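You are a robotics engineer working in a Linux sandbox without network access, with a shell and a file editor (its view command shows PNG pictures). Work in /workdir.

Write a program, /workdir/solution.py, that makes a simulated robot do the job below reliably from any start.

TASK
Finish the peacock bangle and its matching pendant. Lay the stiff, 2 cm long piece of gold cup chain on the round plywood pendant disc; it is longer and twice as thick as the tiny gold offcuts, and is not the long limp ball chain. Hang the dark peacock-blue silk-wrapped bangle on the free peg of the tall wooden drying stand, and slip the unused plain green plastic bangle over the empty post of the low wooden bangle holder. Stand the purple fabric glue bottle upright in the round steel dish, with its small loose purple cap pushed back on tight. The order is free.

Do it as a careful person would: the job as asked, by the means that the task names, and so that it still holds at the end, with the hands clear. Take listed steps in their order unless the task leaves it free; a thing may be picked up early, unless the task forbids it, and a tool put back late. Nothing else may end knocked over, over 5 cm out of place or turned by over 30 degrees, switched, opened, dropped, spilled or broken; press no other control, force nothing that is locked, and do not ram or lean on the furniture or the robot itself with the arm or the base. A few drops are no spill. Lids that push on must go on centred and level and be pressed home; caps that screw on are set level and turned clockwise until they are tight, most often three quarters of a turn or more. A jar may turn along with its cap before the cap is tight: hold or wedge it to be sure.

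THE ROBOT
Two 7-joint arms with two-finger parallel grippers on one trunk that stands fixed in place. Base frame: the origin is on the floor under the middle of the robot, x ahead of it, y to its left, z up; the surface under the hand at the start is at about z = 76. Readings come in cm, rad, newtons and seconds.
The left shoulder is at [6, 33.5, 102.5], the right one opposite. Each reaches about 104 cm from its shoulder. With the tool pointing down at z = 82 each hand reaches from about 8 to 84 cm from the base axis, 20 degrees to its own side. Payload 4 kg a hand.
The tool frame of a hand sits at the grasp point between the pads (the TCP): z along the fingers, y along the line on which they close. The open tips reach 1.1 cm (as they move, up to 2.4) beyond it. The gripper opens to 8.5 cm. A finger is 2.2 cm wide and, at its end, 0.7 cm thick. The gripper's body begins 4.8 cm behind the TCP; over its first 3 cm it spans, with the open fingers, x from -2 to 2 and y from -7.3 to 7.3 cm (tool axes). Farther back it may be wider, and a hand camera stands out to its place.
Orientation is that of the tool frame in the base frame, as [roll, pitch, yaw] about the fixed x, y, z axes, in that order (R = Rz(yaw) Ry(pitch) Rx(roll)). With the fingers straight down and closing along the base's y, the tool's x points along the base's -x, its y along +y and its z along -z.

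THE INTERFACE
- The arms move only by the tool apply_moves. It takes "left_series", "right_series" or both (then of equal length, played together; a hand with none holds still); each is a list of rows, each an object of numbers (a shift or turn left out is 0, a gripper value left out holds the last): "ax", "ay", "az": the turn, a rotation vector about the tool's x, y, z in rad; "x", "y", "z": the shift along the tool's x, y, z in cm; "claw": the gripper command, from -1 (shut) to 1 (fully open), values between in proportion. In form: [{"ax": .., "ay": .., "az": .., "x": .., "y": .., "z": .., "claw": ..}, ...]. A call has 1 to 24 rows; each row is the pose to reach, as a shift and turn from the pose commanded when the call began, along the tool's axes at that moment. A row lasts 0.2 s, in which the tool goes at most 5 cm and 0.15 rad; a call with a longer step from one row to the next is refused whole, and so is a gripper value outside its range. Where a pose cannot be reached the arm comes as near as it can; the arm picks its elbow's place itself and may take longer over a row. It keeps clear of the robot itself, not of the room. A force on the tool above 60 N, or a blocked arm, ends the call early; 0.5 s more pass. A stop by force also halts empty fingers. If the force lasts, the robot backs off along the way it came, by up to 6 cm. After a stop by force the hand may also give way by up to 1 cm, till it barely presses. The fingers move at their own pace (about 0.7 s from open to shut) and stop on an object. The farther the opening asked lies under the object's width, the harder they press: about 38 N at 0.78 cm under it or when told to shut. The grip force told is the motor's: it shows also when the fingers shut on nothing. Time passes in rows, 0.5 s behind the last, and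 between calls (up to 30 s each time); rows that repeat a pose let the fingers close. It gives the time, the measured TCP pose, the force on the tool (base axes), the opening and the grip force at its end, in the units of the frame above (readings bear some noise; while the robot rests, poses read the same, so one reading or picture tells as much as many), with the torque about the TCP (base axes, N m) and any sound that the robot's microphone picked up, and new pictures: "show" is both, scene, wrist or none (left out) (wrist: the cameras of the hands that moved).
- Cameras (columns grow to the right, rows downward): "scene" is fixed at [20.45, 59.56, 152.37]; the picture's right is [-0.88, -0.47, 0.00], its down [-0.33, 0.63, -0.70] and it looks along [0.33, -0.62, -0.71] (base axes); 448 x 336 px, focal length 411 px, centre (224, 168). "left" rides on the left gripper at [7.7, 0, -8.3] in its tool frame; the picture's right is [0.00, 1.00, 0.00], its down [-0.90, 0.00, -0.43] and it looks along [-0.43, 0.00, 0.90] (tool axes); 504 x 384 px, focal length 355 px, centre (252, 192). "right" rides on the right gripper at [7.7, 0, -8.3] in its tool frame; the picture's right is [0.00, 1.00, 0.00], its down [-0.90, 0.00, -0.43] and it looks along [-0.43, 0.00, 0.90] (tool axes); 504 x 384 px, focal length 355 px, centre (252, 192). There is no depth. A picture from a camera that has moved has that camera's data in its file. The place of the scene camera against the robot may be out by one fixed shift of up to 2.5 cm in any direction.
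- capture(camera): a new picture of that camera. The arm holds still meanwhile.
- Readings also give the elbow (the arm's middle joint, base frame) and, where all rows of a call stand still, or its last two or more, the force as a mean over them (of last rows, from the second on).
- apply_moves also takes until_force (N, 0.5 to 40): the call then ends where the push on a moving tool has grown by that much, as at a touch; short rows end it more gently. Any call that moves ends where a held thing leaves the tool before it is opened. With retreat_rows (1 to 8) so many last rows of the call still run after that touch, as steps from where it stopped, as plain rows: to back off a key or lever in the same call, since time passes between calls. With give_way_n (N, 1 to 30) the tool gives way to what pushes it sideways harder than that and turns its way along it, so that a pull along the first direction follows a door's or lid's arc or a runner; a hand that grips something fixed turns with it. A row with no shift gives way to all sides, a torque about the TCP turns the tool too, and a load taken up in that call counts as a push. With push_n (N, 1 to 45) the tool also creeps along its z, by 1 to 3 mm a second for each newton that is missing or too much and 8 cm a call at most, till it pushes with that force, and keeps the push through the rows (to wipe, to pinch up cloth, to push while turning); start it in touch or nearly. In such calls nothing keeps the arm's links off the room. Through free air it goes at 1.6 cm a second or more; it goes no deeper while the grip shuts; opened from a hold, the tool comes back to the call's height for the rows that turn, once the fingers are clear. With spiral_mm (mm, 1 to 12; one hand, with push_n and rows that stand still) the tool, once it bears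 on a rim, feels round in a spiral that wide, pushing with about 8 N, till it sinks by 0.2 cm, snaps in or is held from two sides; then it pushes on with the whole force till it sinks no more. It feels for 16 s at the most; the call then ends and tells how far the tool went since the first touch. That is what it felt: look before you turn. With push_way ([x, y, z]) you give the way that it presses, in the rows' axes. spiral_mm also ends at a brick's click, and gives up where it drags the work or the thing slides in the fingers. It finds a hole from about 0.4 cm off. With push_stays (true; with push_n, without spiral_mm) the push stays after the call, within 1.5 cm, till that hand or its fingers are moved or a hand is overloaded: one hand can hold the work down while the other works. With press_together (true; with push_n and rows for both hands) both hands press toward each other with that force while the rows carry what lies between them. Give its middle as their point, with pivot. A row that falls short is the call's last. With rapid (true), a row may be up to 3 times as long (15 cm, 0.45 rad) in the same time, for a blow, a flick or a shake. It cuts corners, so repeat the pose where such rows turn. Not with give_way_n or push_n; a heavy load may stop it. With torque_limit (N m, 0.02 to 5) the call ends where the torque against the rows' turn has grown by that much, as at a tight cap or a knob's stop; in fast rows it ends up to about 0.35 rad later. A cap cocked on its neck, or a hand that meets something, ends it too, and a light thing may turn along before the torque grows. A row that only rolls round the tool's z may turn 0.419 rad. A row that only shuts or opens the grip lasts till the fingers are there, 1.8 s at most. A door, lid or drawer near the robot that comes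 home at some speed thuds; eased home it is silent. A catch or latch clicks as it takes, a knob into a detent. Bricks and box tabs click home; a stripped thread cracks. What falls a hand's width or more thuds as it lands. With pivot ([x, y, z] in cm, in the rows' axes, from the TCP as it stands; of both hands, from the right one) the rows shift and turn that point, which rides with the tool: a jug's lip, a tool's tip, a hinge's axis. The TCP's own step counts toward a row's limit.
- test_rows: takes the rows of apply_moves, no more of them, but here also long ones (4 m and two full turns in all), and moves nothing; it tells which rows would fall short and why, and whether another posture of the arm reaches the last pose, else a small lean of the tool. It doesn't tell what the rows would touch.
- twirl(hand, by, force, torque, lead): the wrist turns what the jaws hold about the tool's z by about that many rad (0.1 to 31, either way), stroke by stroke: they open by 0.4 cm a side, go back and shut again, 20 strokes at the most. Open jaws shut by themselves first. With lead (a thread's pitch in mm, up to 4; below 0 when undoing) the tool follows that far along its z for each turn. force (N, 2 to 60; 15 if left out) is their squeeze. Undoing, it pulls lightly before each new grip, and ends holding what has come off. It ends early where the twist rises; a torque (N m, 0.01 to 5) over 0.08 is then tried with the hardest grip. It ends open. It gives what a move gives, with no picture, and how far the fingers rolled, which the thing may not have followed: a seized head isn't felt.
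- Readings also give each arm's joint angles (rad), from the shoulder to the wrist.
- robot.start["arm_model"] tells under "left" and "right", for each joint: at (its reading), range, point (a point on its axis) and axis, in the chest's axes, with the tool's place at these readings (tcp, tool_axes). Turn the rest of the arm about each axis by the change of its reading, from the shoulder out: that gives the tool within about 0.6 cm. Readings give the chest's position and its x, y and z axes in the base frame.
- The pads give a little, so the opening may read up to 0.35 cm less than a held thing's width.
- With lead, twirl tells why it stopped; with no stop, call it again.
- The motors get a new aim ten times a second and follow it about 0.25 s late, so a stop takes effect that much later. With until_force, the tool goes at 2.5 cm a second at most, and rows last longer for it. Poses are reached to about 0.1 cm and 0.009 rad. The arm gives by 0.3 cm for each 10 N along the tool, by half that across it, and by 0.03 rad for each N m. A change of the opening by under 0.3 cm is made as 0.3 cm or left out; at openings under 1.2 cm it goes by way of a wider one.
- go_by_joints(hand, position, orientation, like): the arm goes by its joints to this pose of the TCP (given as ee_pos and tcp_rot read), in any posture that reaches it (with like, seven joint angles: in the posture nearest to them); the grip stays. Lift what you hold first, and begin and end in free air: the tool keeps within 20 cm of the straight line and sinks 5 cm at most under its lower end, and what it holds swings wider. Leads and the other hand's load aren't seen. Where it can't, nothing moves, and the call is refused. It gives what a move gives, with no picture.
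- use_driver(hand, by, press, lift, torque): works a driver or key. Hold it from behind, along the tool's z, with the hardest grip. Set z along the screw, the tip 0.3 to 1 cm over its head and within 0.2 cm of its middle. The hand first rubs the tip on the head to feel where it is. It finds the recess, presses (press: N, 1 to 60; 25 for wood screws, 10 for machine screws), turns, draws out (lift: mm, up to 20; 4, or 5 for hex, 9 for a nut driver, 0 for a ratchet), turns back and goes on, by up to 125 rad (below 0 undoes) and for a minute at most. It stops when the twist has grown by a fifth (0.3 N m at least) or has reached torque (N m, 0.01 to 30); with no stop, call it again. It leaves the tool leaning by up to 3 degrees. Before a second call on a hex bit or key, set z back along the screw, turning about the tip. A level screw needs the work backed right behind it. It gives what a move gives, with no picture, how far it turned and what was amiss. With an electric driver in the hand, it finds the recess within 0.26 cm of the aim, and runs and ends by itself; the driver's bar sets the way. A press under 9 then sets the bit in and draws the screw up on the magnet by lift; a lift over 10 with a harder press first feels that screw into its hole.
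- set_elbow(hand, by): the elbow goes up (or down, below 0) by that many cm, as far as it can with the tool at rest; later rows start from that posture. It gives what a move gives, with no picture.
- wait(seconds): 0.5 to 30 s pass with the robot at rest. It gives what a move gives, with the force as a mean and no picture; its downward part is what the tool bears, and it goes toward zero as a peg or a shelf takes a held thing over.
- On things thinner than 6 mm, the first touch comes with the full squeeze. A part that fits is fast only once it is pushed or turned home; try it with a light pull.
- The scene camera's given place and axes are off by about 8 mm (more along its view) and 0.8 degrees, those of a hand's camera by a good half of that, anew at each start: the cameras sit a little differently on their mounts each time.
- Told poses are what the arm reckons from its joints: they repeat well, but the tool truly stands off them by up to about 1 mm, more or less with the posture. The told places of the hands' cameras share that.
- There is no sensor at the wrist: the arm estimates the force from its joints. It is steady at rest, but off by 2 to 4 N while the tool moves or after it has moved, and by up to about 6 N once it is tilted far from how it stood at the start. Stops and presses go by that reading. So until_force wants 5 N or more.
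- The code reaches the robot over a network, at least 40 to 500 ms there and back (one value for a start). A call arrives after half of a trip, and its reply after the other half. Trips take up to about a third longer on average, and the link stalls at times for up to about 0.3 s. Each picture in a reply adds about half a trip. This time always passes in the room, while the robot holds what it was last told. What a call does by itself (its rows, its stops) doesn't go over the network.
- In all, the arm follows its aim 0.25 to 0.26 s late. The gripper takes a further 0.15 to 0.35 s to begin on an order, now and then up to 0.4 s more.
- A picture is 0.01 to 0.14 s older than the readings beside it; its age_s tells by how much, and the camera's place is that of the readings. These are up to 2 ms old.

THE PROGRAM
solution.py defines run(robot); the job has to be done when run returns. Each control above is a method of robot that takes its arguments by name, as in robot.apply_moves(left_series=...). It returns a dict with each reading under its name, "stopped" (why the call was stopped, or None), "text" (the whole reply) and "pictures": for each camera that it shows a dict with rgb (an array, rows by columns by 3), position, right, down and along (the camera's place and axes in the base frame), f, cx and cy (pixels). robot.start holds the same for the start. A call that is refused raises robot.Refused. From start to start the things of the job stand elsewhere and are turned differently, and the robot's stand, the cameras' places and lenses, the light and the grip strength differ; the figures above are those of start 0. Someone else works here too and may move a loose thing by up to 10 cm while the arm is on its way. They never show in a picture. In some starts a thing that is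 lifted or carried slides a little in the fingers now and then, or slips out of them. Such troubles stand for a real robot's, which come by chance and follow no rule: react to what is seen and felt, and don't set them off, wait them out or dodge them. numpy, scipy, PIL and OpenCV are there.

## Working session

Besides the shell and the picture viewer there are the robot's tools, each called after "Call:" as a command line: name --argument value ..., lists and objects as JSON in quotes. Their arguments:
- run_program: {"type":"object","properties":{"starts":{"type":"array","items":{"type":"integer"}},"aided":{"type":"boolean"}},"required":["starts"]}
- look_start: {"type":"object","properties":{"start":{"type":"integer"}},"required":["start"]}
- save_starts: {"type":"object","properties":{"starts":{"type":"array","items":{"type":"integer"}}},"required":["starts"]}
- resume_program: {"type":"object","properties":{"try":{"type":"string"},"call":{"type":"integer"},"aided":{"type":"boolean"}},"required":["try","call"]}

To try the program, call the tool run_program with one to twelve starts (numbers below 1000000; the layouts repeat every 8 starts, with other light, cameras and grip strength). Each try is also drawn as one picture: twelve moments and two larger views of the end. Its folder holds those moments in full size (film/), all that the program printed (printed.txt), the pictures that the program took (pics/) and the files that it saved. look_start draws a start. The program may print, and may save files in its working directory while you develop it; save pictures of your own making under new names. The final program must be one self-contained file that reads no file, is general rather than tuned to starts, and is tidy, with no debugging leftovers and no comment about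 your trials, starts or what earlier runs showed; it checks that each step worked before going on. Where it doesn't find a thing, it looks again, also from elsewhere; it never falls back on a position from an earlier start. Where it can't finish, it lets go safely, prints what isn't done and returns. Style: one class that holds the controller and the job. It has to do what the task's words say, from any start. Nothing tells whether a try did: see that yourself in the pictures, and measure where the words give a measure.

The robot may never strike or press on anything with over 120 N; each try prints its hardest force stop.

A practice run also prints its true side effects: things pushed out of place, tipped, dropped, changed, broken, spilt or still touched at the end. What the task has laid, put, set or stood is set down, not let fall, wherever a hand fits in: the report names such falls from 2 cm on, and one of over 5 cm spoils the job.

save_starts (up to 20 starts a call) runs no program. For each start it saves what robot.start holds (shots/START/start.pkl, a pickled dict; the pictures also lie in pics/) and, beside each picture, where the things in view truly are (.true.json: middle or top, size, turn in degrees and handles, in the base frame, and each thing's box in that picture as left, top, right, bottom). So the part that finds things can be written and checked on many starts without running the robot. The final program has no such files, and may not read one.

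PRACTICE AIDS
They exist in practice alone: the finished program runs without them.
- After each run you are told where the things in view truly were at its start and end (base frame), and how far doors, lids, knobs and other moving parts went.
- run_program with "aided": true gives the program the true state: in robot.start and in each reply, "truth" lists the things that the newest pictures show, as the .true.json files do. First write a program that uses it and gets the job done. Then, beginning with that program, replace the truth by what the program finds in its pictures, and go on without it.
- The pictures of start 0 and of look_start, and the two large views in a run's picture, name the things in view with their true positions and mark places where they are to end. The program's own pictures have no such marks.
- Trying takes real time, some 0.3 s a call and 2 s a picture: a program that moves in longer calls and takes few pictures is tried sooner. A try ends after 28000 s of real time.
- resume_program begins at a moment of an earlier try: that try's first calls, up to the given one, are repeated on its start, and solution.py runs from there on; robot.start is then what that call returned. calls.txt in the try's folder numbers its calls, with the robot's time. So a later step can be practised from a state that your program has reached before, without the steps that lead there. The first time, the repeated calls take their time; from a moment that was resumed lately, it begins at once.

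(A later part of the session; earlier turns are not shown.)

```bash
cd /workdir; cat src/6_job.py
```

```text
    # --------------------------------------------------------------------------------- looking

    def face(self, hand, target, distance, wishes):
        """Point a hand's camera at a target, if it can get there. Returns whether it did."""
        tool = self.vantage(hand, target, distance, wishes)
        try:
            if tool is not None:
                self.travel(hand, tool)
        except self.robot.Refused:
            return False
        return tool is not None

    def look_round(self, target, distance, count):
        """Pictures of a point from above, slanting from several sides, by a free hand."""
        hand = OTHER[self.held.hand] if self.held else min(
            HANDS, key=lambda h: np.linalg.norm(self.arms[h].shoulder - target))
        if not self.held:
            self.park(OTHER[hand])
        self.set_opening(hand, FULL_OPENING)
        ahead = np.arctan2(*(target - self.arms[hand].shoulder)[1::-1])
        return [self.capture(hand) for side in (-1.1, 1.1, np.pi)[:count]
                if self.face(hand, target, distance, [leaning(ahead + side, 25 * DEGREE)[:, 2]])]

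    def loose_things(self):
        """The things that are neither in the hand nor put in their place."""
        return [name for name in THINGS if not (self.held and name == self.held.name)
                and not (name in DESTINATIONS and self.is_done(name))]

    def survey(self):
        """Picture the whole table, each time from other places, and find all things on it."""
        first = self.surveys == 0
        views = [self.as_view(hand, self.robot.start['pictures'][hand]) for hand in HANDS if first]
        self.surveys += 1
        for hand in HANDS:
            self.park(hand)
        for hand in HANDS:
            self.set_opening(hand, FULL_OPENING)
            for x, y, z, heading, tilt in SURVEY + self.random.uniform(-5, 5, 5) * (not first):
                axes = leaning(SIDE[hand] * heading * DEGREE, tilt * DEGREE)
                eye = [x, SIDE[hand] * y, z + self.table - TABLE_HEIGHT]
                self.travel(hand, self.within_reach(hand, frame(axes, eye - axes @ CAMERA_PLACE)))
                views.append(self.capture(hand))
            self.park(hand)
        if first:
            self.calibrate(views)
        for name in self.loose_things():
            if name not in self.places or not self.confirm(name, views):
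                self.search(name, views)
        self.map_clutter(views)

    def lose(self, name):
        """Note that a thing is no longer where it was believed to be."""
        self.last_seen[name] = carried(self.known()[name], THINGS[name].middle)
        self.places.pop(name, None)
        if self.held and self.held.name == name:
            self.held = None

    def find(self, name):
        """Look for a thing round the place where it was last, and then all over the table."""
        if name not in self.places and name in self.last_seen:
            views = self.look_round(np.append(self.last_seen[name][:2], self.table + 4), 38, 3)
            gone = [other for other in self.loose_things() if other in self.places
                    and self.is_gone(other, views)]
            for other in gone:
                self.lose(other)
            for missing in [name] + gone:
                self.search(missing, views)
        if name not in self.places and not self.held and self.surveys < 5:
            self.survey()
        if name not in self.places:
            raise Setback(f'the {THINGS[name].title} is not to be found')

    def is_gone(self, name, views, visible=0.6):
        """Whether some views show a thing's place well, but not the thing."""
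        fit = self.fit(name, self.places[name], views, RESTING)
        return fit.visible > visible and fit.match < THINGS[name].least_match

    def measure_grip(self, views):
        """See how the held thing sits in the fingers."""
        name, hand = self.held.name, self.held.hand
        rule, tool = HANDLING[name], self.tool(hand)
        if not self.feels_held():
            raise Setback('it is not in the fingers')
        if name == 'chain':                                  # the pads hide it
            return
        squashed = np.diag([1, self.opening(hand) / rule.width if rule.squeeze else 1, 1, 1])
        fit = self.plainest_fit(name, tool @ self.held.grip @ squashed, views,
                                (SLID, SLID_AND_TURNED), tool[:3, :3])
        if fit.match > 0.3:
            self.held.grip = np.linalg.inv(tool) @ fit.pose @ np.linalg.inv(squashed)

    # ----------------------------------------------------------------------------------- steps

    def pick(self, name, plan):
        """Take a thing, making sure by eye that it is there, first from afar and then close by."""
        hand, rule = plan.hand, HANDLING[name]
        in_thing = np.linalg.inv(self.places[name]) @ plan.grasp
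        self.park(OTHER[hand])
        self.set_opening(hand, rule.opening)
        self.travel(hand, drawn_back(plan.grasp, STAND_OFF))
        self.look_at(name, hand)
        grasp = self.places[name] @ in_thing
        self.way_out = hand, [self.tool(hand)]
        self.move(hand, [drawn_back(grasp, 5)])
        if self.feel(hand, grasp, force=10, stride=0.5) > 0.4:
            self.failed.append(plan)
            raise Setback('the fingers met something')
        self.look_at(name, hand)
        self.move(hand, [self.places[name] @ in_thing])
        if name == 'chain':                                  # it is pinched right on its ground
            self.feel(hand, shifted(self.tool(hand), -UP), stride=0.2)
        gently = name in BANGLES and not (name == 'green' and self.snags)  # a jolt may free a thread
        self.set_opening(hand, *(rule.width + CREEP if gently else ()), rule.squeeze)
        self.held = Record(name=name, hand=hand, grip=self.grip_of(name, self.tool(hand)), tries=0)
        del self.places[name]
        least = (rule.squeeze or rule.width) - min(0.9, 0.4 * rule.width)
        if not (self.feels_held() and least < self.opening(hand) < rule.width + 0.6):
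            self.failed.append(plan)
            self.release()
            self.lose(name)
            raise Setback('the fingers did not close on it')
        self.way_out = None

    def lift(self):
        """Raise the held thing a little; the green bangle must leave behind what lay across it."""
        name, hand = self.held.name, self.held.hand
        raised = self.within_reach(hand, shifted(self.tool(hand), CARRY_HEIGHT * UP), 72.9)
        if name == 'green' and len(self.threads):
            self.shed_threads()
        self.move(hand, [raised], stride=1.5)
        if name == 'green' and self.snags < 3:
            views = [self.capture(hand)]
            self.measure_grip(views)
            if len(self.threads_on(self.known()[name], views, 0.45, height=0.2)):
                self.snags += 1
                self.set_down()
                raise Setback('a thread hangs on it')

    def shed_threads(self):
        """Tip the bangle just over its place, so that the threads on it slide off and stay there."""
        hand, spot = self.held.hand, self.threads.mean(axis=0)
        level, points = self.tool(hand), self.obstacles()
        in_tool = carried(np.linalg.inv(level), spot)
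        boxes = hand_boxes(self.opening(hand), self.load(hand))
        stations = []
        for angle in np.linspace(0, 84 * DEGREE - np.arccos(-level[2, 2]), 6):
            axes = level[:3, :3] @ turn(LEFT * np.copysign(angle, level[2, 0]))
            poses = [frame(axes, spot + rise * UP - axes @ in_tool) for rise in np.arange(0.5, 8, 0.5)]
            costs = [0.2 * i + self.crowding(hand, pose, boxes, points) for i, pose in enumerate(poses)]
            if min(costs) >= TOUCH:
                break
            stations.append(poses[np.argmin(costs)])
        self.follow(hand, stations, stride=0.7)
        self.call('wait', seconds=2)
        self.move(hand, stations[:0:-1] + [shifted(level, 2 * UP)], stride=1)

    def look_at(self, name, hand):
        """Make sure with a hand's camera that a thing is still where it was."""
        before, view = self.places[name], self.capture(hand)
        if not self.confirm(name, [view]):
            self.false_leads.append((name, before))
            self.lose(name)
            raise Setback('it is not where it was')
        if name == 'green' and not len(self.threads):
            self.threads = self.threads_on(self.places[name], [view], 0.25)
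        middles = [carried(pose, THINGS[name].middle) for pose in (before, self.places[name])]
        if np.linalg.norm(middles[1] - middles[0]) > 1:
            raise Setback('it has moved')

    def watch(self, target):
        """Bring the free hand to where it sees a point from beside the holding one."""
        hand = OTHER[self.held.hand]
        across = np.cross(self.tool(self.held.hand)[:3, 2] + 0.01 * AHEAD, UP)
        across *= 0.87 / np.linalg.norm(across)
        self.set_opening(hand, FULL_OPENING)
        self.face(hand, target, 22, [across - 0.5 * UP, -across - 0.5 * UP])

    def eyes(self, name):
        """Pictures of the held thing; where it takes care, the free hand watches too."""
        hands = HANDS if name in WATCHED else [self.held.hand]
        return [self.capture(hand) for hand in hands]

    def line_up(self, name):
        """Bring the held thing to the start of its run-up. Returns the tool's pose at the goal."""
        hand, destination = self.held.hand, DESTINATIONS[name]
        in_sight = False
        for _ in range(8):
            self.find(destination)
            goal = self.goal(name)
            tool = self.best_placing(name, hand, self.held.grip, goal, self.obstacles(),
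                                     self.tool(hand) if in_sight else None).tool
            if tool is None or not self.is_due(name):
                self.set_aside()
                raise Setback('it cannot be put in its place like this')
            start = shifted(tool, goal.stations[0])
            distance, angle = apart(self.tool(hand), start)
            if in_sight and distance < 3 and angle < 0.4:
                self.move(hand, [start])
                if distance < HANDLING[name].play and angle < 0.15:
                    return tool
            else:
                self.park(OTHER[hand])
                self.travel(hand, start)
                if name in WATCHED:
                    self.watch(carried(self.known()[name], THINGS[name].middle) + goal.way)
            views = self.eyes(name)
            self.measure_grip(views)
            in_sight = self.confirm(destination, views)
            if not in_sight:
                self.lose(destination)
        raise Setback('it could not be lined up')

    def bring_in(self, name, tool, goal):
        """Move the held thing along its run-up until it rests."""
        hand = self.held.hand
        near = shifted(tool, goal.stations[-1])
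        self.way_out = hand, [near, self.tool(hand)]
        if self.feel(hand, near, force=8, stride=0.5) > 0.4:
            self.way_out = hand, self.way_out[1][1:]
            raise Setback('it met something on its way in')
        beyond = 0 if name in BANGLES else 1                 # a bangle gives way and is not felt
        self.feel(hand, shifted(tool, beyond * goal.way), stride=0.2)

    def press_cap(self):
        """Push the cap down the nozzle bit by bit, keeping it in line, until it has snapped on."""
        hand, way = self.held.hand, self.goal('cap').way
        start, pushed, drift = self.tool(hand)[:3, 3], np.zeros(3), np.zeros(3)
        for _ in range(14):
            step = 0.2 * way - drift + (drift @ way) * way
            self.follow(hand, [shifted(self.tool(hand), step)])
            pushed, drift = pushed + step, self.tool(hand)[:3, 3] - start
            if -way @ self.state[hand + '_ft_force'] > (15 if self.capped else 25):
                break
        self.follow(hand, [shifted(self.tool(hand), drift - pushed)])       # the wrist unbends
        if not self.capped:
            raise Setback('it did not snap on')

    def release(self):
        """Let go and draw the hand back."""
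        name, hand = self.held.name, self.held.hand
        self.places[name] = self.known()[name]
        self.held = None
        self.set_opening(hand, HANDLING[name].opening)
        self.way_out = hand, [self.within_reach(hand, drawn_back(self.tool(hand), STAND_OFF), 72.9)]
        self.move(*self.way_out, stride=2)
        self.way_out = None

    def put(self, name):
        """Put the held thing in its place, let go and see where it has ended."""
        hand, destination = self.held.hand, DESTINATIONS[name]
        self.bring_in(name, self.line_up(name), self.goal(name))
        views = self.eyes(name)
        if not self.confirm(destination, views) and self.is_gone(destination, views, 0.15):
            self.lose(destination)
            raise Setback(f'the {THINGS[destination].title} has gone')
        if name != 'cap':                                    # too little of the cap shows now
            self.measure_grip(views)
        if not self.at_goal(name):
            raise Setback('it is not over its place')
        if name == 'cap':
            self.press_cap()
        self.release()
        self.call('wait', seconds=1)
        views = [self.capture(h) for h in (HANDS if name in WATCHED else [hand])]
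        self.places[name] = self.settled(name)
        if name == 'cap':
            self.capped = not self.is_gone(name, views, 0.3)
        spreads = (RESTING, LOOSE) if name == 'bottle' else (RESTING,)      # only it can stay aslant
        if name == 'cap' or not self.confirm(name, views, spreads):
            self.lose(name)

    def set_aside(self):
        """Set the held thing down on a free spot of the table."""
        name, hand = self.held.name, self.held.hand
        goal = self.free_spot(name)
        tool = self.best_placing(name, hand, self.held.grip, goal, self.obstacles()).tool
        if tool is None:
            raise Setback('there is no place to set it down')
        self.park(OTHER[hand])
        self.travel(hand, shifted(tool, goal.stations[0]))
        self.set_down()

    def set_down(self):
        """Lower the held thing until it rests, and let go."""
        name, hand = self.held.name, self.held.hand
        underside = carried(self.known()[name], THINGS[name].corners)[:, 2].min()
        self.feel(hand, shifted(self.tool(hand), (self.table - underside - 0.6) * UP))
        self.release()
        self.lose(name)

    def recover(self):
        """Back off after a setback, and find out whether the load is still in the fingers."""
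        self.call('wait', seconds=1)
        if self.held and self.held.name == 'cap' and self.capped:
            self.release()
            self.lose('cap')
        if self.held and not self.feels_held():
            self.lose(self.held.name)
        if self.way_out:
            (hand, stations), self.way_out = self.way_out, None
            self.follow(hand, stations, stride=1.5)

    def is_done(self, name):
        return self.capped if name == 'cap' else name in self.places and self.at_goal(name)

    def is_due(self, name):
        return not self.is_done(name) and (name != 'cap' or self.is_done('bottle'))

    def advance(self, name):
        """Take a thing from wherever it is to its place, or first to where that is possible."""
        if not self.held:
            self.find(DESTINATIONS[name])
            self.find(name)
            if not self.is_due(name):
                return
            plan = self.plan(name, self.goal(name))
            direct = plan is not None
            plan = plan or self.plan(name, self.free_spot(name))
            if plan is None:
                self.false_leads.append((name, self.places[name]))
                self.lose(name)
                raise Setback('no hand can get at it')
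            self.pick(name, plan)
            self.lift()
            if not direct:
                self.set_aside()
                return
        self.held.tries += 1
        if self.held.tries > 3:                              # it is taken with a fresh grip
            self.set_aside()
        else:
            self.put(name)

    def inspect(self, name):
        """Look again at a thing that was put earlier."""
        views = self.look_round(carried(self.places[name], THINGS[name].middle), 30, 1)
        if self.is_gone(name, views):
            self.lose(name)

    def attempt(self, title, step, *arguments):
        """Run a step, and back off if it meets with a setback. Returns whether it went through."""
        try:
            step(*arguments)
            return True
        except (Setback, self.robot.Refused) as trouble:
            print(f'{title}: {trouble}')
        if step != self.recover:
            self.attempt('backing off', self.recover)
        return False

    def work(self):
        any(self.attempt('survey', self.survey) for _ in range(3))
        for _ in range(3):
            self.false_leads.clear()
            for name in DESTINATIONS:
                for _ in range(7):
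                    if self.is_due(name):
                        self.attempt(THINGS[name].title, self.advance, name)
                for step in (self.set_aside, self.set_aside, self.set_down):
                    if self.held:
                        self.attempt('letting go', step)
            for name in filter(self.is_done, EXPOSED):
                self.attempt('inspection', self.inspect, name)
            if all(map(self.is_done, DESTINATIONS)):
                break
        for hand in HANDS:
            any(self.attempt('parking', self.park, hand) for _ in range(2))
        undone = [THINGS[name].title for name in DESTINATIONS if not self.is_done(name)]
        print('Not done: ' + ', '.join(undone) if undone else 'The job is done.')


def run(robot):
    BangleJob(robot).work()
```

```bash
cd /workdir; cat src/3_vision.py; cat src/dev.py; cat build.sh
```

```text
    # -------------------------------------------------------------------------------- pictures

    def as_view(self, hand, picture):
        """A picture with its camera's pose and the robot's own shape at that moment."""
        axes = np.column_stack([picture[key] for key in ('right', 'down', 'along')])
        lens = np.array([[picture['f'], 0, picture['cx'] - 0.5],
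                         [0, picture['f'], picture['cy'] - 0.5], [0, 0, 1]])
        return Record(hand=hand, rgb=picture['rgb'], lens=lens, cues=None, hidden=None,
                      told=frame(axes, picture['position']),
                      robot_parts=[part for h in HANDS for part in self.arm_parts(h, 0.15)])

    def capture(self, hand):
        return self.as_view(hand, self.call('capture', camera=hand)['pictures'][hand])

    def camera(self, view):
        return view.told @ self.mounts[view.hand]

    def projector(self, view):
        """The 3 x 4 matrix from the base frame to a picture's homogeneous pixels."""
        return view.lens @ np.linalg.inv(self.camera(view))[:3]

    def cover(self, view, parts):
        """The pixels that some convex parts cover."""
        canvas, projector = np.zeros(view.rgb.shape[:2], np.uint8), self.projector(view)
        for corners in parts:
            seen = carried(projector, corners)
            if seen[:, 2].min() > 1:
                paint(canvas, seen[:, :2] / seen[:, 2:], 1)
        return canvas > 0

    def cue(self, view, colour):
        if view.cues is None:
            view.cues = colour_cues(view.rgb, self.gains[view.hand])
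        return view.cues[colour]

    def hidden(self, view, parts=()):
        """The pixels that the robot or some more parts cover."""
        if view.hidden is None:
            view.hidden = self.cover(view, view.robot_parts)
        return view.hidden | self.cover(view, parts)

    def calibrate(self, views):
        """Find how the hand cameras sit, and the table's height, from its grain in many views."""
        for hand in HANDS:
            self.gains[hand] = white_balance([view.rgb for view in views if view.hand == hand])
        sift, matcher = cv2.SIFT_create(1500, contrastThreshold=0.01), cv2.BFMatcher()
        features = []
        for view in views:
            table = cv2.blur(self.cue(view, 'thing'), (9, 9)) < 0.2
            grey = cv2.cvtColor(view.rgb, cv2.COLOR_RGB2GRAY)
            keys, codes = sift.detectAndCompute(grey, table.astype(np.uint8))
            if len(keys) >= 10:
                pixels = np.array([[key.pt[0] - 0.25, key.pt[1] - 0.25, 1] for key in keys])
                features.append((view, pixels @ np.linalg.inv(view.lens).T, codes))

        def apply(errors):
            for hand, error in zip(HANDS, errors[:12].reshape(2, 6)):
                self.mounts[hand] = frame(turn(error[3:]), error[:3])
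            self.table = TABLE_HEIGHT + errors[12]

        def on_table(view, rays):
            camera = self.camera(view)
            rays = rays @ camera[:3, :3].T
            return camera[:2, 3] + rays[:, :2] * (self.table - camera[2, 3]) / rays[:, 2:]

        pairs = []
        for (one, rays, codes), (two, other_rays, other_codes) in \
                itertools.combinations(features, 2):
            matches = np.array([(best.queryIdx, best.trainIdx) for best, second
                                in matcher.knnMatch(codes, other_codes, k=2)
                                if best.distance < 0.8 * second.distance], int).reshape(-1, 2)
            a, b = rays[matches[:, 0]], other_rays[matches[:, 1]]
            spots, other_spots = on_table(one, a), on_table(two, b)
            near = np.flatnonzero(np.linalg.norm(spots - other_spots, axis=1) < 4)
            if len(near) >= 10:
                agree = cv2.estimateAffine2D(spots[near], other_spots[near],
                                             ransacReprojThreshold=0.2)[1]
                kept = self.random.permutation(near[agree.ravel() > 0])[:40]
                if len(kept) >= 10:
                    pairs.append((one, a[kept], two, b[kept]))

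        def residuals(errors):
            apply(errors)
            expected = np.array(([0.5] * 3 + [0.01] * 3) * 2 + [0.04])
            return np.concatenate([(on_table(one, a) - on_table(two, b)).ravel()
                                   for one, a, two, b in pairs] + [0.1 * errors / expected])

        apply(least_squares(residuals, np.zeros(13), loss='soft_l1', f_scale=0.1).x)

    def from_above(self, view, image, height, cell):
        """A picture laid out on a level plane over the work area; rows run along y."""
        (x0, x1), (y0, y1) = WORK_AREA
        plane = np.array([[cell, 0, x0], [0, cell, y0], [0, 0, height], [0, 0, 1]])
        size = int((x1 - x0) / cell), int((y1 - y0) / cell)
        return cv2.warpPerspective(image.astype(np.float32), self.projector(view) @ plane, size,
                                   flags=cv2.INTER_LINEAR | cv2.WARP_INVERSE_MAP)

    def fused(self, views, layers, height, cell):
        """The mean of (values, validity) layers on a level plane, and how many views see it."""
        total = sum(self.from_above(view, np.dstack([values * valid, valid]), height, cell)
                    for view, (values, valid) in zip(views, layers))
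        return total[..., 0] / np.maximum(total[..., 1], 0.5), total[..., 1]

    def map_clutter(self, views):
        """Carve away all space through which the table is seen; what stays is in the way."""
        cell, heights = 0.5, self.table + np.arange(0.5, 20, 0.8)
        layers = [(self.cue(view, 'thing') > 0.5,
                   ~binary_dilation(self.hidden(view, self.known_parts()), iterations=4))
                  for view in views]
        share, count = np.stack([self.fused(views, layers, z, cell) for z in heights], axis=-1)
        solid = np.logical_and.accumulate((share > 0.8) & (count > 0.9), axis=2)
        bare = ((share[..., 0] < 0.3) & (count[..., 0] > 0.9)).sum(axis=0) * cell > 20
        self.table_edge = WORK_AREA[0][0] + bare.argmax() * cell
        solid[:, :bare.argmax() + 3] = False                 # the floor before that edge
        y, x, z = np.nonzero(solid & ~binary_erosion(solid))
        self.clutter = np.column_stack([WORK_AREA[0][0] + x * cell, WORK_AREA[1][0] + y * cell,
                                        heights[z]])

    # -------------------------------------------------------------------------- fitting outlines

    def purple_ground(self, view):
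        """The pixels in which the bottle's label, or its image in the dish, may show."""
        label, *neck = (carried(self.places['bottle'], part) for _, part in THINGS['bottle'].parts)
        dish = carried(self.places['dish'], THINGS['dish'].corners)
        ground = binary_dilation(self.cover(view, [label, dish]), iterations=5)
        return ground & ~binary_erosion(self.cover(view, neck), iterations=5)

    def patch(self, view, name, pose, margin):
        """A cut of a view round a thing: its colour cues, and where they can be believed."""
        shape, projector = THINGS[name], self.projector(view)
        seen = carried(projector, carried(pose, shape.corners))
        if seen[:, 2].min() < 2:
            return None
        pixels, per_cm = seen[:, :2] / seen[:, 2:], view.lens[0, 0] / seen[:, 2].mean()
        low, high = pixels.min(axis=0) - margin * per_cm, pixels.max(axis=0) + margin * per_cm
        if (high < 0).any() or (low > view.rgb.shape[1::-1]).any():
            return None
        zoom = 140 / (high - low).max()
        cut = np.array([[zoom, 0, -zoom * low[0]], [0, zoom, -zoom * low[1]], [0, 0, 1]])
        size = tuple(int(length) for length in (high - low) * zoom + 1)
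        eye = self.camera(view)[:3, 3]
        others = self.known_parts(but=name)
        layers = []
        for colour in shape.colours + ['thing']:
            own = carried(pose, np.concatenate(
                [corners for cue, corners in shape.parts if colour in (cue, 'thing')]))
            farthest, lowest = np.linalg.norm(own - eye, axis=1).max(), own[:, 2].min()
            before = [part for part in others if colour in ('wood', 'thing') or (
                part[:, 2].max() > lowest + 0.3
                and np.linalg.norm(part - eye, axis=1).min() < farthest)]
            cue, valid = self.cue(view, colour), ~self.hidden(view, before)
            if colour in ('purple', 'green'):                # the robot never has these colours
                valid |= (cue > 0.5) & ~self.cover(view, before)
            for vague in shape.vague if colour == shape.colours[0] else ():
                valid &= self.cue(view, vague) <= cue + 0.2
            if self.held and self.held.name == name == 'cap':
                valid &= ~self.purple_ground(view)
            layers.append(cv2.warpAffine(np.dstack([cue * valid, valid]), cut[:2], size))
        eye = carried(np.linalg.inv(pose), eye)
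        parts = sorted(shape.parts, reverse=True, key=lambda part: np.linalg.norm(
            eye - np.clip(eye, part[1].min(axis=0), part[1].max(axis=0))))
        ends = np.cumsum([len(corners) for _, corners in parts])
        patch = Record(projector=cut @ projector, per_cm=per_cm * zoom, detail=per_cm,
                       hits=np.array(layers)[:-1, ..., 0], valid=np.array(layers)[:-1, ..., 1],
                       clutter=layers[-1][..., 0],
                       corners=np.concatenate([corners for _, corners in parts]),
                       parts=[(shape.colours.index(colour) + 1, slice(end - len(corners), end))
                              for (colour, corners), end in zip(parts, ends)])
        labels = self.outline(patch, pose)
        patch.visible = self.inside(labels, patch.valid) / max((labels > 0).sum(), 1)
        return patch

    @staticmethod
    def outline(patch, pose):
        """The thing drawn into a patch: 0 outside, else the number of the part's colour."""
        seen = carried(patch.projector @ pose, patch.corners)
        pixels = seen[:, :2] / np.maximum(seen[:, 2:], 1)
        labels = np.zeros(patch.valid.shape[1:], np.uint8)
        for label, corners in patch.parts:
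            paint(labels, pixels[corners], label)
        return labels

    @staticmethod
    def inside(labels, layers):
        return sum(float(np.vdot(layer, (labels == i + 1).astype(np.float32)))
                   for i, layer in enumerate(layers))

    def fit(self, name, pose, views, spread, axes=np.eye(3)):
        """Move a thing's outline onto its colours in the best of the views.

        spread gives the errors to expect in three shifts along and three turns about the given
        axes; 0 holds one fixed. The match is the share of the outline that has the thing's
        colours, less the share of its surroundings that has them too.
        """
        spread = np.array(spread, float)
        if THINGS[name].round_when_upright:
            spread[3:] *= abs(pose[:3, 2] @ axes) < 0.99
        margin = 0.8 + 1.5 * spread[:3].max() + 0.3 * spread[3:].max() * THINGS[name].size
        patches = [patch for patch in (self.patch(view, name, pose, margin) for view in views)
                   if patch and patch.visible > 0.08]
        patches = sorted(patches, key=lambda p: -p.visible ** 2 * p.detail)[:5]
        if not patches:
            return Record(pose=pose, match=0.0, visible=0.0, cluttered=0.0)
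        free, middle = np.flatnonzero(spread), carried(pose, THINGS[name].middle)
        area = sum(self.inside(self.outline(p, pose), p.valid) / p.per_cm ** 2 for p in patches)

        def moved(steps):
            change = np.zeros(6)
            change[free] = steps * spread[free]
            rotation = turn(axes @ change[3:])
            return frame(rotation, middle - rotation @ middle + axes @ change[:3]) @ pose

        def misfit(steps, weights):
            trial = moved(steps)
            gain = sum(self.inside(self.outline(patch, trial), layers) / patch.per_cm ** 2
                       for patch, layers in zip(patches, weights))
            return 0.005 * steps @ steps - gain / area

        steps = np.zeros(len(free))
        for blur, stride in ((0.5 * spread[:3].max(), 0.7), (0.02, 0.2)) if len(free) else ():
            weights = [[cv2.GaussianBlur(layer, (0, 0), blur * patch.per_cm)
                        for layer in 2 * patch.hits - patch.valid] for patch in patches]
            simplex = np.vstack([steps, steps + stride * np.eye(len(free))])
            steps = minimize(misfit, steps, (weights,), 'Nelder-Mead', options=dict(
                initial_simplex=simplex, xatol=0.03, fatol=1, maxfev=50 * len(free))).x
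        pose, sums = moved(steps), np.zeros(7)
        for patch in patches:
            labels = self.outline(patch, pose)
            gap = cv2.distanceTransform((labels == 0).astype(np.uint8), cv2.DIST_L2, 3)
            rim = (gap > 0.25 * patch.per_cm) & (gap < 0.8 * patch.per_cm)
            sums += np.array([self.inside(labels, patch.hits), self.inside(labels, patch.valid),
                              patch.hits[0][rim].sum(), patch.valid[0][rim].sum(),
                              patch.clutter[rim].sum(), rim.sum(),
                              (labels > 0).sum()]) / patch.per_cm ** 2
        hits, valid, rim_hits, rim_valid, rim_clutter, rim_whole, whole = sums
        match = hits / (valid + 1e-6) - THINGS[name].aloof * rim_hits / (rim_valid + 1e-6)
        return Record(pose=pose, match=match, visible=valid / (whole + 1e-6),
                      cluttered=rim_clutter / (rim_whole + 1e-6))

    def plainest_fit(self, name, pose, views, spreads, axes=np.eye(3)):
        """The best of some fits with ever more freedom; a freer one has to match clearly better."""
        fits = [self.fit(name, pose, views, spread, axes) for spread in spreads]
        return fits[np.argmax([fit.match - 0.1 * rank for rank, fit in enumerate(fits)])]

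    def guesses(self, name, views):
        """Poses in which a thing's shape from above suits its main colour, the best first."""
        shape = THINGS[name]
        cell = min(0.4, shape.size / 16)
        layers = [(self.cue(view, shape.colours[0]), ~self.hidden(view)) for view in views]
        reach = int((shape.size / 2 + 1.5) / cell)
        found = []
        for rest, lift in shape.rests:
            height = self.table + lift + shape.level * rest[2, 2]
            colour, count = self.fused(views, layers, height, cell)
            turns = 1 if shape.round_when_upright and rest is UPRIGHT else 24
            poses, scores = [], []
            for yaw in np.arange(turns) * 2 * np.pi / turns:
                axes = turn(UP * yaw) @ rest
                pose = frame(axes, -(axes @ shape.middle) * [1, 1, 0])
                stamp = np.zeros((2 * reach + 1, 2 * reach + 1), np.uint8)
                for cue, corners in shape.parts:
                    if cue == shape.colours[0] and corners[:, 2].min() < shape.level:
                        paint(stamp, carried(pose, corners)[:, :2] / cell + reach, 1)
                gap = cv2.distanceTransform(1 - stamp, cv2.DIST_L2, 3) * cell
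                rim = (gap > 0.2) & (gap < 0.5 + 2 * cell)
                kernel = (stamp / stamp.sum() - shape.aloof * rim / rim.sum()).astype(np.float32)
                scores.append(cv2.filter2D(colour, -1, kernel, borderType=cv2.BORDER_CONSTANT))
                poses.append(pose)
            best = np.max(scores, axis=0) * np.clip(0.4 + 0.3 * count, 0, 1)
            for _ in range(3):
                y, x = np.unravel_index(best.argmax(), best.shape)
                if best[y, x] < 0.15:
                    break
                index = np.argmax([score[y, x] for score in scores])
                place = [WORK_AREA[0][0] + x * cell, WORK_AREA[1][0] + y * cell, self.table + lift]
                for i in {index, (index + turns // 2) % turns}:
                    found.append((best[y, x], shifted(poses[i], place)))
                cv2.circle(best, (int(x), int(y)), int(0.5 * shape.size / cell), 0, -1)
        found.sort(key=lambda guess: -guess[0])
        return [pose for score, pose in found if score > 0.6 * found[0][0]][:8]

    def search(self, name, views):
        """Find a thing anywhere in some views, and note where it is. True if it was found."""
        self.places.pop(name, None)
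        views = [view for view in views if view.told[2, 2] < -0.55]
        fits = [self.fit(name, pose, views, RESTING) for pose in self.guesses(name, views)]
        if name in DESTINATIONS and name != 'chain':
            if fits:                                         # it may lean on something
                best = max(fits, key=lambda fit: fit.match)
                fits.append(self.fit(name, best.pose, views, LOOSE))
                fits[-1].match -= 0.1
            if DESTINATIONS[name] in self.places:            # or have fallen into its place
                goal = self.goal(name)
                pose = frame(turn(swing(UP, goal.axis)), goal.place)
                fits.append(self.plainest_fit(name, pose, views, (RESTING, LOOSE)))
                fits[-1].match -= 0.05
        ranks = [fit.match * min(1, 2 * fit.visible) - 0.5 * fit.cluttered
                 - 0.15 * sum(other == name and apart(pose, fit.pose)[0] < 1.5
                              for other, pose in self.false_leads) for fit in fits]
        if fits and max(ranks) > THINGS[name].least_match:
            self.adopt(name, fits[np.argmax(ranks)].pose)
            if name == 'green':
                self.threads = self.threads_on(self.places[name], views, 0.06)
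        return name in self.places

    def threads_on(self, bangle, views, contrast, height=0.55):
        """The places where something pale lies across the green bangle's wall."""
        section = BANGLE_BORE + 0.08, height * np.sign(bangle[2, 2])
        top = carried(bangle, revolved([section], np.arange(240) * np.pi / 120))
        spikes = []
        for view in views:
            seen = carried(self.projector(view), top)
            pixels = (seen[:, 1::-1] / seen[:, 2:]).T
            image = cv2.GaussianBlur(view.rgb, (0, 0), 0.6) + 10.0
            pale = map_coordinates(np.log(image[..., 0] / image[..., 1]), pixels, order=1)
            hidden = map_coordinates(self.hidden(view), pixels, order=0, cval=1)
            spikes.append(np.ma.array(pale - median_filter(pale, 21, mode='wrap'), mask=hidden))
        return top[np.ma.median(np.ma.array(spikes), axis=0).filled(0) > contrast]

    def confirm(self, name, views, spreads=(RESTING,)):
        """Whether a thing is still seen about where it was; if so its pose is refined."""
        fit = self.plainest_fit(name, self.places[name], views, spreads)
        if fit.match < THINGS[name].least_match or fit.visible < 0.1:
            return False
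        self.adopt(name, fit.pose)
        return True

    def adopt(self, name, pose):
        self.places[name] = pose
        if name == 'bottle' and self.at_goal(name):          # the dish's floor is level
            x, y, _ = carried(pose, THINGS[name].middle)
            self.places[name] = frame(UPRIGHT, [x, y, self.goal(name).place[2]])



# ------------------------------------------------------------------ development wrapper (not shipped)
import pickle, time, traceback, os


class Dev(BangleJob):
    def __init__(self, robot):
        self.out = open('log.txt', 'w', buffering=1); self.n = 0; self.nfit = 0; self.depth = 0; self.quiet = 0; self.pics = []
        os.makedirs('fits', exist_ok=True)
        super().__init__(robot)

    def note(self, *a):
        print('%3d %5.0f' % (self.n, self.state.get('time_s', 0)), *a, file=self.out)

    def call(self, control, **kw):
        self.n += 1
        try:
            r = super().call(control, **kw)
        except self.robot.Refused as e:
            self.note('REFUSED', control, e); raise
        h = 'left' if 'left_series' in kw else 'right' if 'right_series' in kw else kw.get('hand')
        txt = [l for l in r['text'].split('\n') if any(k in l for k in ('heard', 'reach', 'short', 'stop', 'block', 'left the', 'slip'))]
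        if control == 'test_rows':
            if 'fall short' in r['text']: self.note('TEST', h, r['text'][:330].replace('\n', ' '))
        elif h:
            T = self.tool(h); z = T[:3, 2]; rows = kw.get(h + '_series', [])
            opts = {k: v for k, v in kw.items() if k in ('until_force', 'push_n')}
            self.note('  .' if control == 'apply_moves' else control, h[0], len(rows), opts or '', T[:3, 3].round(2), 'hd%.0f t%.0f%s' % (np.degrees(np.arctan2(z[1], z[0])), np.degrees(np.arccos(-z[2])), 'f' * int(T[2, 0] < -0.02)),
                      'w%.2f g%.1f' % (self.state[h + '_opening'], self.state[h + '_grasp_force']), 'F', np.round(self.state[h + '_ft_force']).astype(int), 'q', np.round(self.state[h + '_joint angles'], 1), 'e%.0f' % self.state[h + '_elbow'][2], 'STOP ' + str(r['stopped']) if r['stopped'] else '', ' | '.join(t for t in txt if 'stop' not in t)[:200])
        elif txt: self.note(control, txt)
        return r

    def as_view(self, hand, picture):
        v = super().as_view(hand, picture); v.n = self.n
        self.pics.append(dict(n=self.n, hand=hand, pic={k: a for k, a in picture.items() if k != 'rgb'}, png=cv2.imencode('.png', picture['rgb'])[1],
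                              state={k: a for k, a in self.state.items() if k not in ('pictures', 'text', 'arm_model', 'truth')}, places=dict(self.places), held=self.held and Record(**vars(self.held))))
        return v

    def search(self, name, views):
        self.quiet += 1; ok = super().search(name, views); self.quiet -= 1
        if ok:
            f = self.fit(name, self.places[name], views, (0,) * 6)
        else: self.note('SEARCH', name, 'not found')
        return ok

    def fit(self, name, pose, views, spread, axes=np.eye(3)):
        f = super().fit(name, pose, views, spread, axes)
        if not self.quiet:
            m = THINGS[name].middle; d = (carried(f.pose, m) - carried(pose, m)) @ axes
            ang = np.degrees(np.arccos(np.clip(f.pose[:3, 2] @ pose[:3, 2] / np.linalg.norm(pose[:3, 2]) / np.linalg.norm(f.pose[:3, 2]), -1, 1)))
            self.note('FIT', name, 'slid' if spread is SLID else 'turned' if spread is SLID_AND_TURNED else '', carried(f.pose, m).round(2), 'ax', f.pose[:3, 2 if THINGS[name].round_when_upright else 0].round(2), 'd', d.round(2), '%.0fdeg m%.2f v%.2f c%.2f' % (ang, f.match, f.visible, f.cluttered))
            if len(views) <= 3:
                for v in views:
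                    im = v.rgb[..., ::-1].copy()
                    for P, col in ((pose, (0, 0, 255)), (f.pose, (0, 255, 255))):
                        c = self.cover(v, [carried(P, p) for _, p in THINGS[name].parts]).astype(np.uint8)
                        cv2.drawContours(im, cv2.findContours(c, cv2.RETR_LIST, cv2.CHAIN_APPROX_NONE)[0], -1, col, 1)
                    cv2.imwrite('fits/%03d_%s_%s.jpg' % (v.n, name, v.hand[0]), im)
        return f

    def calibrate(self, views):
        super().calibrate(views); self.note('CAL table %.2f' % self.table)

    def plan(self, name, goal):
        p = super().plan(name, goal); self.note('PLAN', name, p and (p.hand, round(p.cost, 1))); return p

    def attempt(self, title, step, *a):
        if step == self.recover: return super().attempt(title, step, *a)
        def logged(*b):
            try: step(*b)
            except Exception as e:
                self.note('SETBACK', title, e); raise
        return super().attempt(title, logged, *a)


for _m in ('pick', 'lift', 'put', 'release', 'set_aside', 'survey', 'look_round', 'bring_in', 'inspect', 'shed_threads', 'press_cap'):
    def _wrap(self, *a, _m=_m, **k):
        self.note('==', _m, a[0] if a and isinstance(a[0], str) else ''); return getattr(BangleJob, _m)(self, *a, **k)
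    if hasattr(BangleJob, _m): setattr(Dev, _m, _wrap)


def run(robot):
    np.set_printoptions(precision=2, suppress=True, linewidth=200)
    job = Dev(robot)
    try:
        job.work()
    finally:
        job.note('END cpu %.0f' % time.process_time())
        pickle.dump(dict(pics=job.pics, start=robot.start, world=(job.clutter, job.table, job.mounts, job.gains), edge=job.table_edge), open('dev.pkl', 'wb'))
#!/bin/bash
cd /workdir; cat src/[0-9]*.py > solution.py; [ "$1" = dev ] && cat src/dev.py >> solution.py; python3 -m py_compile solution.py && wc -l solution.py
```

```bash
cd /workdir; cat exp/r1.py; cat exp/ld.py; cat tools/ed.py tools/lg.sh tools/sum.sh; ls runs | tail -30
```

```text
from ld import *
import sys
from multiprocessing import Pool
def one(run):
    j=load(run); vs=[at(j,p['n'],p['hand']) for p in j.pics[:18]]; at(j,j.pics[18]['n']); j.map_clutter(vs)
    out=[run+' edge %.1f'%j.table_edge]; seen=set(); cell=.2
    im=np.zeros((int(124/cell),int(96/cell)),np.float32)
    for x,y,z in sorted(j.obstacles().tolist(),key=lambda p:p[2]): cv2.circle(im,(int((x-20)/cell),int((y+62)/cell)),1,z-76,-1)
    hm=cv2.cvtColor(np.clip(60*(im>0)+im*12,0,255).astype(np.uint8),cv2.COLOR_GRAY2BGR)
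    cv2.line(hm,(int((j.table_edge-20)/cell),0),(int((j.table_edge-20)/cell),999),(90,90,0))
    for k,p in enumerate(j.pics[18:-1],18):
        q=j.pics[k+1]
        if not p['held'] and q['held'] and q['held'].name not in seen:
            name,hand=q['held'].name,q['held'].hand; seen.add(name)
            at(j,p['n'],p['hand']); j.held=Record(**vars(q['held'])); j.places.pop(name)
            j.state[hand+'_opening']=q['state'][hand+'_opening']; j.state[hand+'_ee_pos']=np.array(j.state[hand+'_ee_pos'])+3*UP
            g=j.goal(name); t=j.best_placing(name,hand,j.held.grip,g,j.obstacles()).tool; goal=shifted(t,g.stations[0])
            t0=time.time(); R=j.routes(hand,goal); dt=time.time()-t0
            pts=j.obstacles(arm=OTHER[hand]); bx=hand_boxes(j.opening(hand),j.load(hand))
            P=along([j.tool(hand)]+R[0]+[goal],.5); z=np.array([carried(a,j.load(hand))[:,2].min()-j.table for a in P]); d=np.append(0,np.linalg.norm(np.diff(np.array(P)[:,:3,3],axis=0),axis=1))
            out.append('  %-8s %s n%d risk %.2f len %.0f high %.0f top %.0f crowd %.2f strain %.1f %.1fs'%(name,hand[0],len(R),j.risk(hand,R[0],goal,bx,pts),d.sum(),d[z>4.8].sum(),z.max(),max(j.crowding(hand,a,bx,pts,1.2) for a in along(R[0])),max(j.posture(hand,a).strain for a in R[0]),dt))
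            for a,h in zip(P,z):
                c=carried(a,j.load(hand)).mean(0); cv2.circle(hm,(int((c[0]-20)/cell),int((c[1]+62)/cell)),2,(0,255,0) if h<4.8 else (0,0,255),-1)
    return '\n'.join(out),np.rot90(hm[::-1],1)[60:-20,60:-60]
with Pool(2) as P: r=P.map(one,['021_start%s'%s for s in sys.argv[1:]])
print('\n'.join(a for a,_ in r)); sheet([b for _,b in r],3)
from off import *
def load(run):
    d=pickle.load(open(glob.glob('/workdir/runs/%s*/dev.pkl'%run)[0],'rb'))
    j=BangleJob(types.SimpleNamespace(start=d['start'],Refused=RuntimeError))
    j.clutter,j.table,j.mounts,j.gains=d['world']; j.pics=d['pics']
    return j
def at(j,n,hand=None):
    p=[p for p in j.pics if p['n']==n and hand in (None,p['hand'])][0]
    j.state.update(p['state']); j.places=dict(p['places']); j.held=p['held'] and Record(**vars(p['held']))
    return j.as_view(p['hand'],dict(p['pic'],rgb=cv2.imdecode(p['png'],1)))
def crop(j,v,pt,half,size=500):
    s=carried(j.projector(v),np.array([pt]))[0]; c=s[:2]/s[2]; k=size/2/(half*v.lens[0,0]/s[2])
    return cv2.warpAffine(v.rgb[...,::-1],np.array([[k,0,size/2-k*c[0]],[0,k,size/2-k*c[1]]]),(size,size),flags=cv2.INTER_CUBIC)
import glob
def rep(old,new,count=1):
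    hits=[f for f in sorted(glob.glob('/workdir/src/*.py')) if old in open(f).read()]
    assert len(hits)==1,(hits,old[:60])
    s=open(hits[0]).read(); assert s.count(old)==count,(s.count(old),old[:60])
    open(hits[0],'w').write(s.replace(old,new))
def method(name,new):
    """replace a whole method of the class"""
    import re
    for f in sorted(glob.glob('/workdir/src/[0-9]*.py')):
        s=open(f).read(); m=re.search(r'^    def %s\(.*?(?=^    def |^    @|^    # ---|^def |\Z)'%name,s,re.S|re.M)
        if m:
            tail=m.group(0)[len(m.group(0).rstrip('\n')):]
            open(f,'w').write(s[:m.start()]+(new.strip('\n')+tail if new.strip() else '')+s[m.end():]); return
    raise KeyError(name)
#!/bin/bash
# lg.sh RUN [from [to]] : condensed log ; V=1 shows moves too
f=$(ls -d /workdir/runs/$1*/ | head -1)log.txt
awk -v a=${2:-0} -v b=${3:-99999} -v V=${V:-0} '$1>=a && $1<=b && (V==1 || $3!="." || /STOP|heard|short/)' $f | sed 's/np.float64//; s/<run_path>.//; s/stopped in row \([0-9]*\) ([a-z]* hand): the force on the tool changed by as much as was asked.*/r\1 touch/; s/  */ /g; s/\[ /[/g; s/ \]/]/g' | cut -c1-${W:-170}
#!/bin/bash
# sum.sh PREFIX : one line per try with picks, setbacks and odd events
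for d in /workdir/runs/$1*/; do f=${d}log.txt
echo "$(basename $d): calls $(tail -1 $f | awk '{print $1}') picks: $(grep -o '== pick [a-z]*' $f | awk '{printf "%s ",substr($3,1,3)}')| rounds $(grep -c '== look_round' $f) surveys $(grep -c '== survey' $f) joints $(grep -c go_by_joints $f) $(grep CAL $f | awk '{print $5}')"
grep -h "SETBACK\|REFUSED\|SEARCH\|left the tool\|blocked\|thud\|crack" $f | sed 's/  */ /g; s/\[ /[/g; s/ q \[[^]]*\]//; s/; the commanded.*//' | cut -c1-150 | head -${N:-8} | sed 's/^/     /'
done
019_start9
020_start12
021_start24
021_start25
021_start26
021_start27
021_start28
021_start29
021_start30
021_start31
022_start26
023_start25
024_start28
025_start28
026_start28
027_start27
028_start25
029_start31
030_start32
030_start33
030_start34
030_start35
030_start36
030_start37
030_start38
030_start39
031_start36
032_start27
033_start36
034_start36
```

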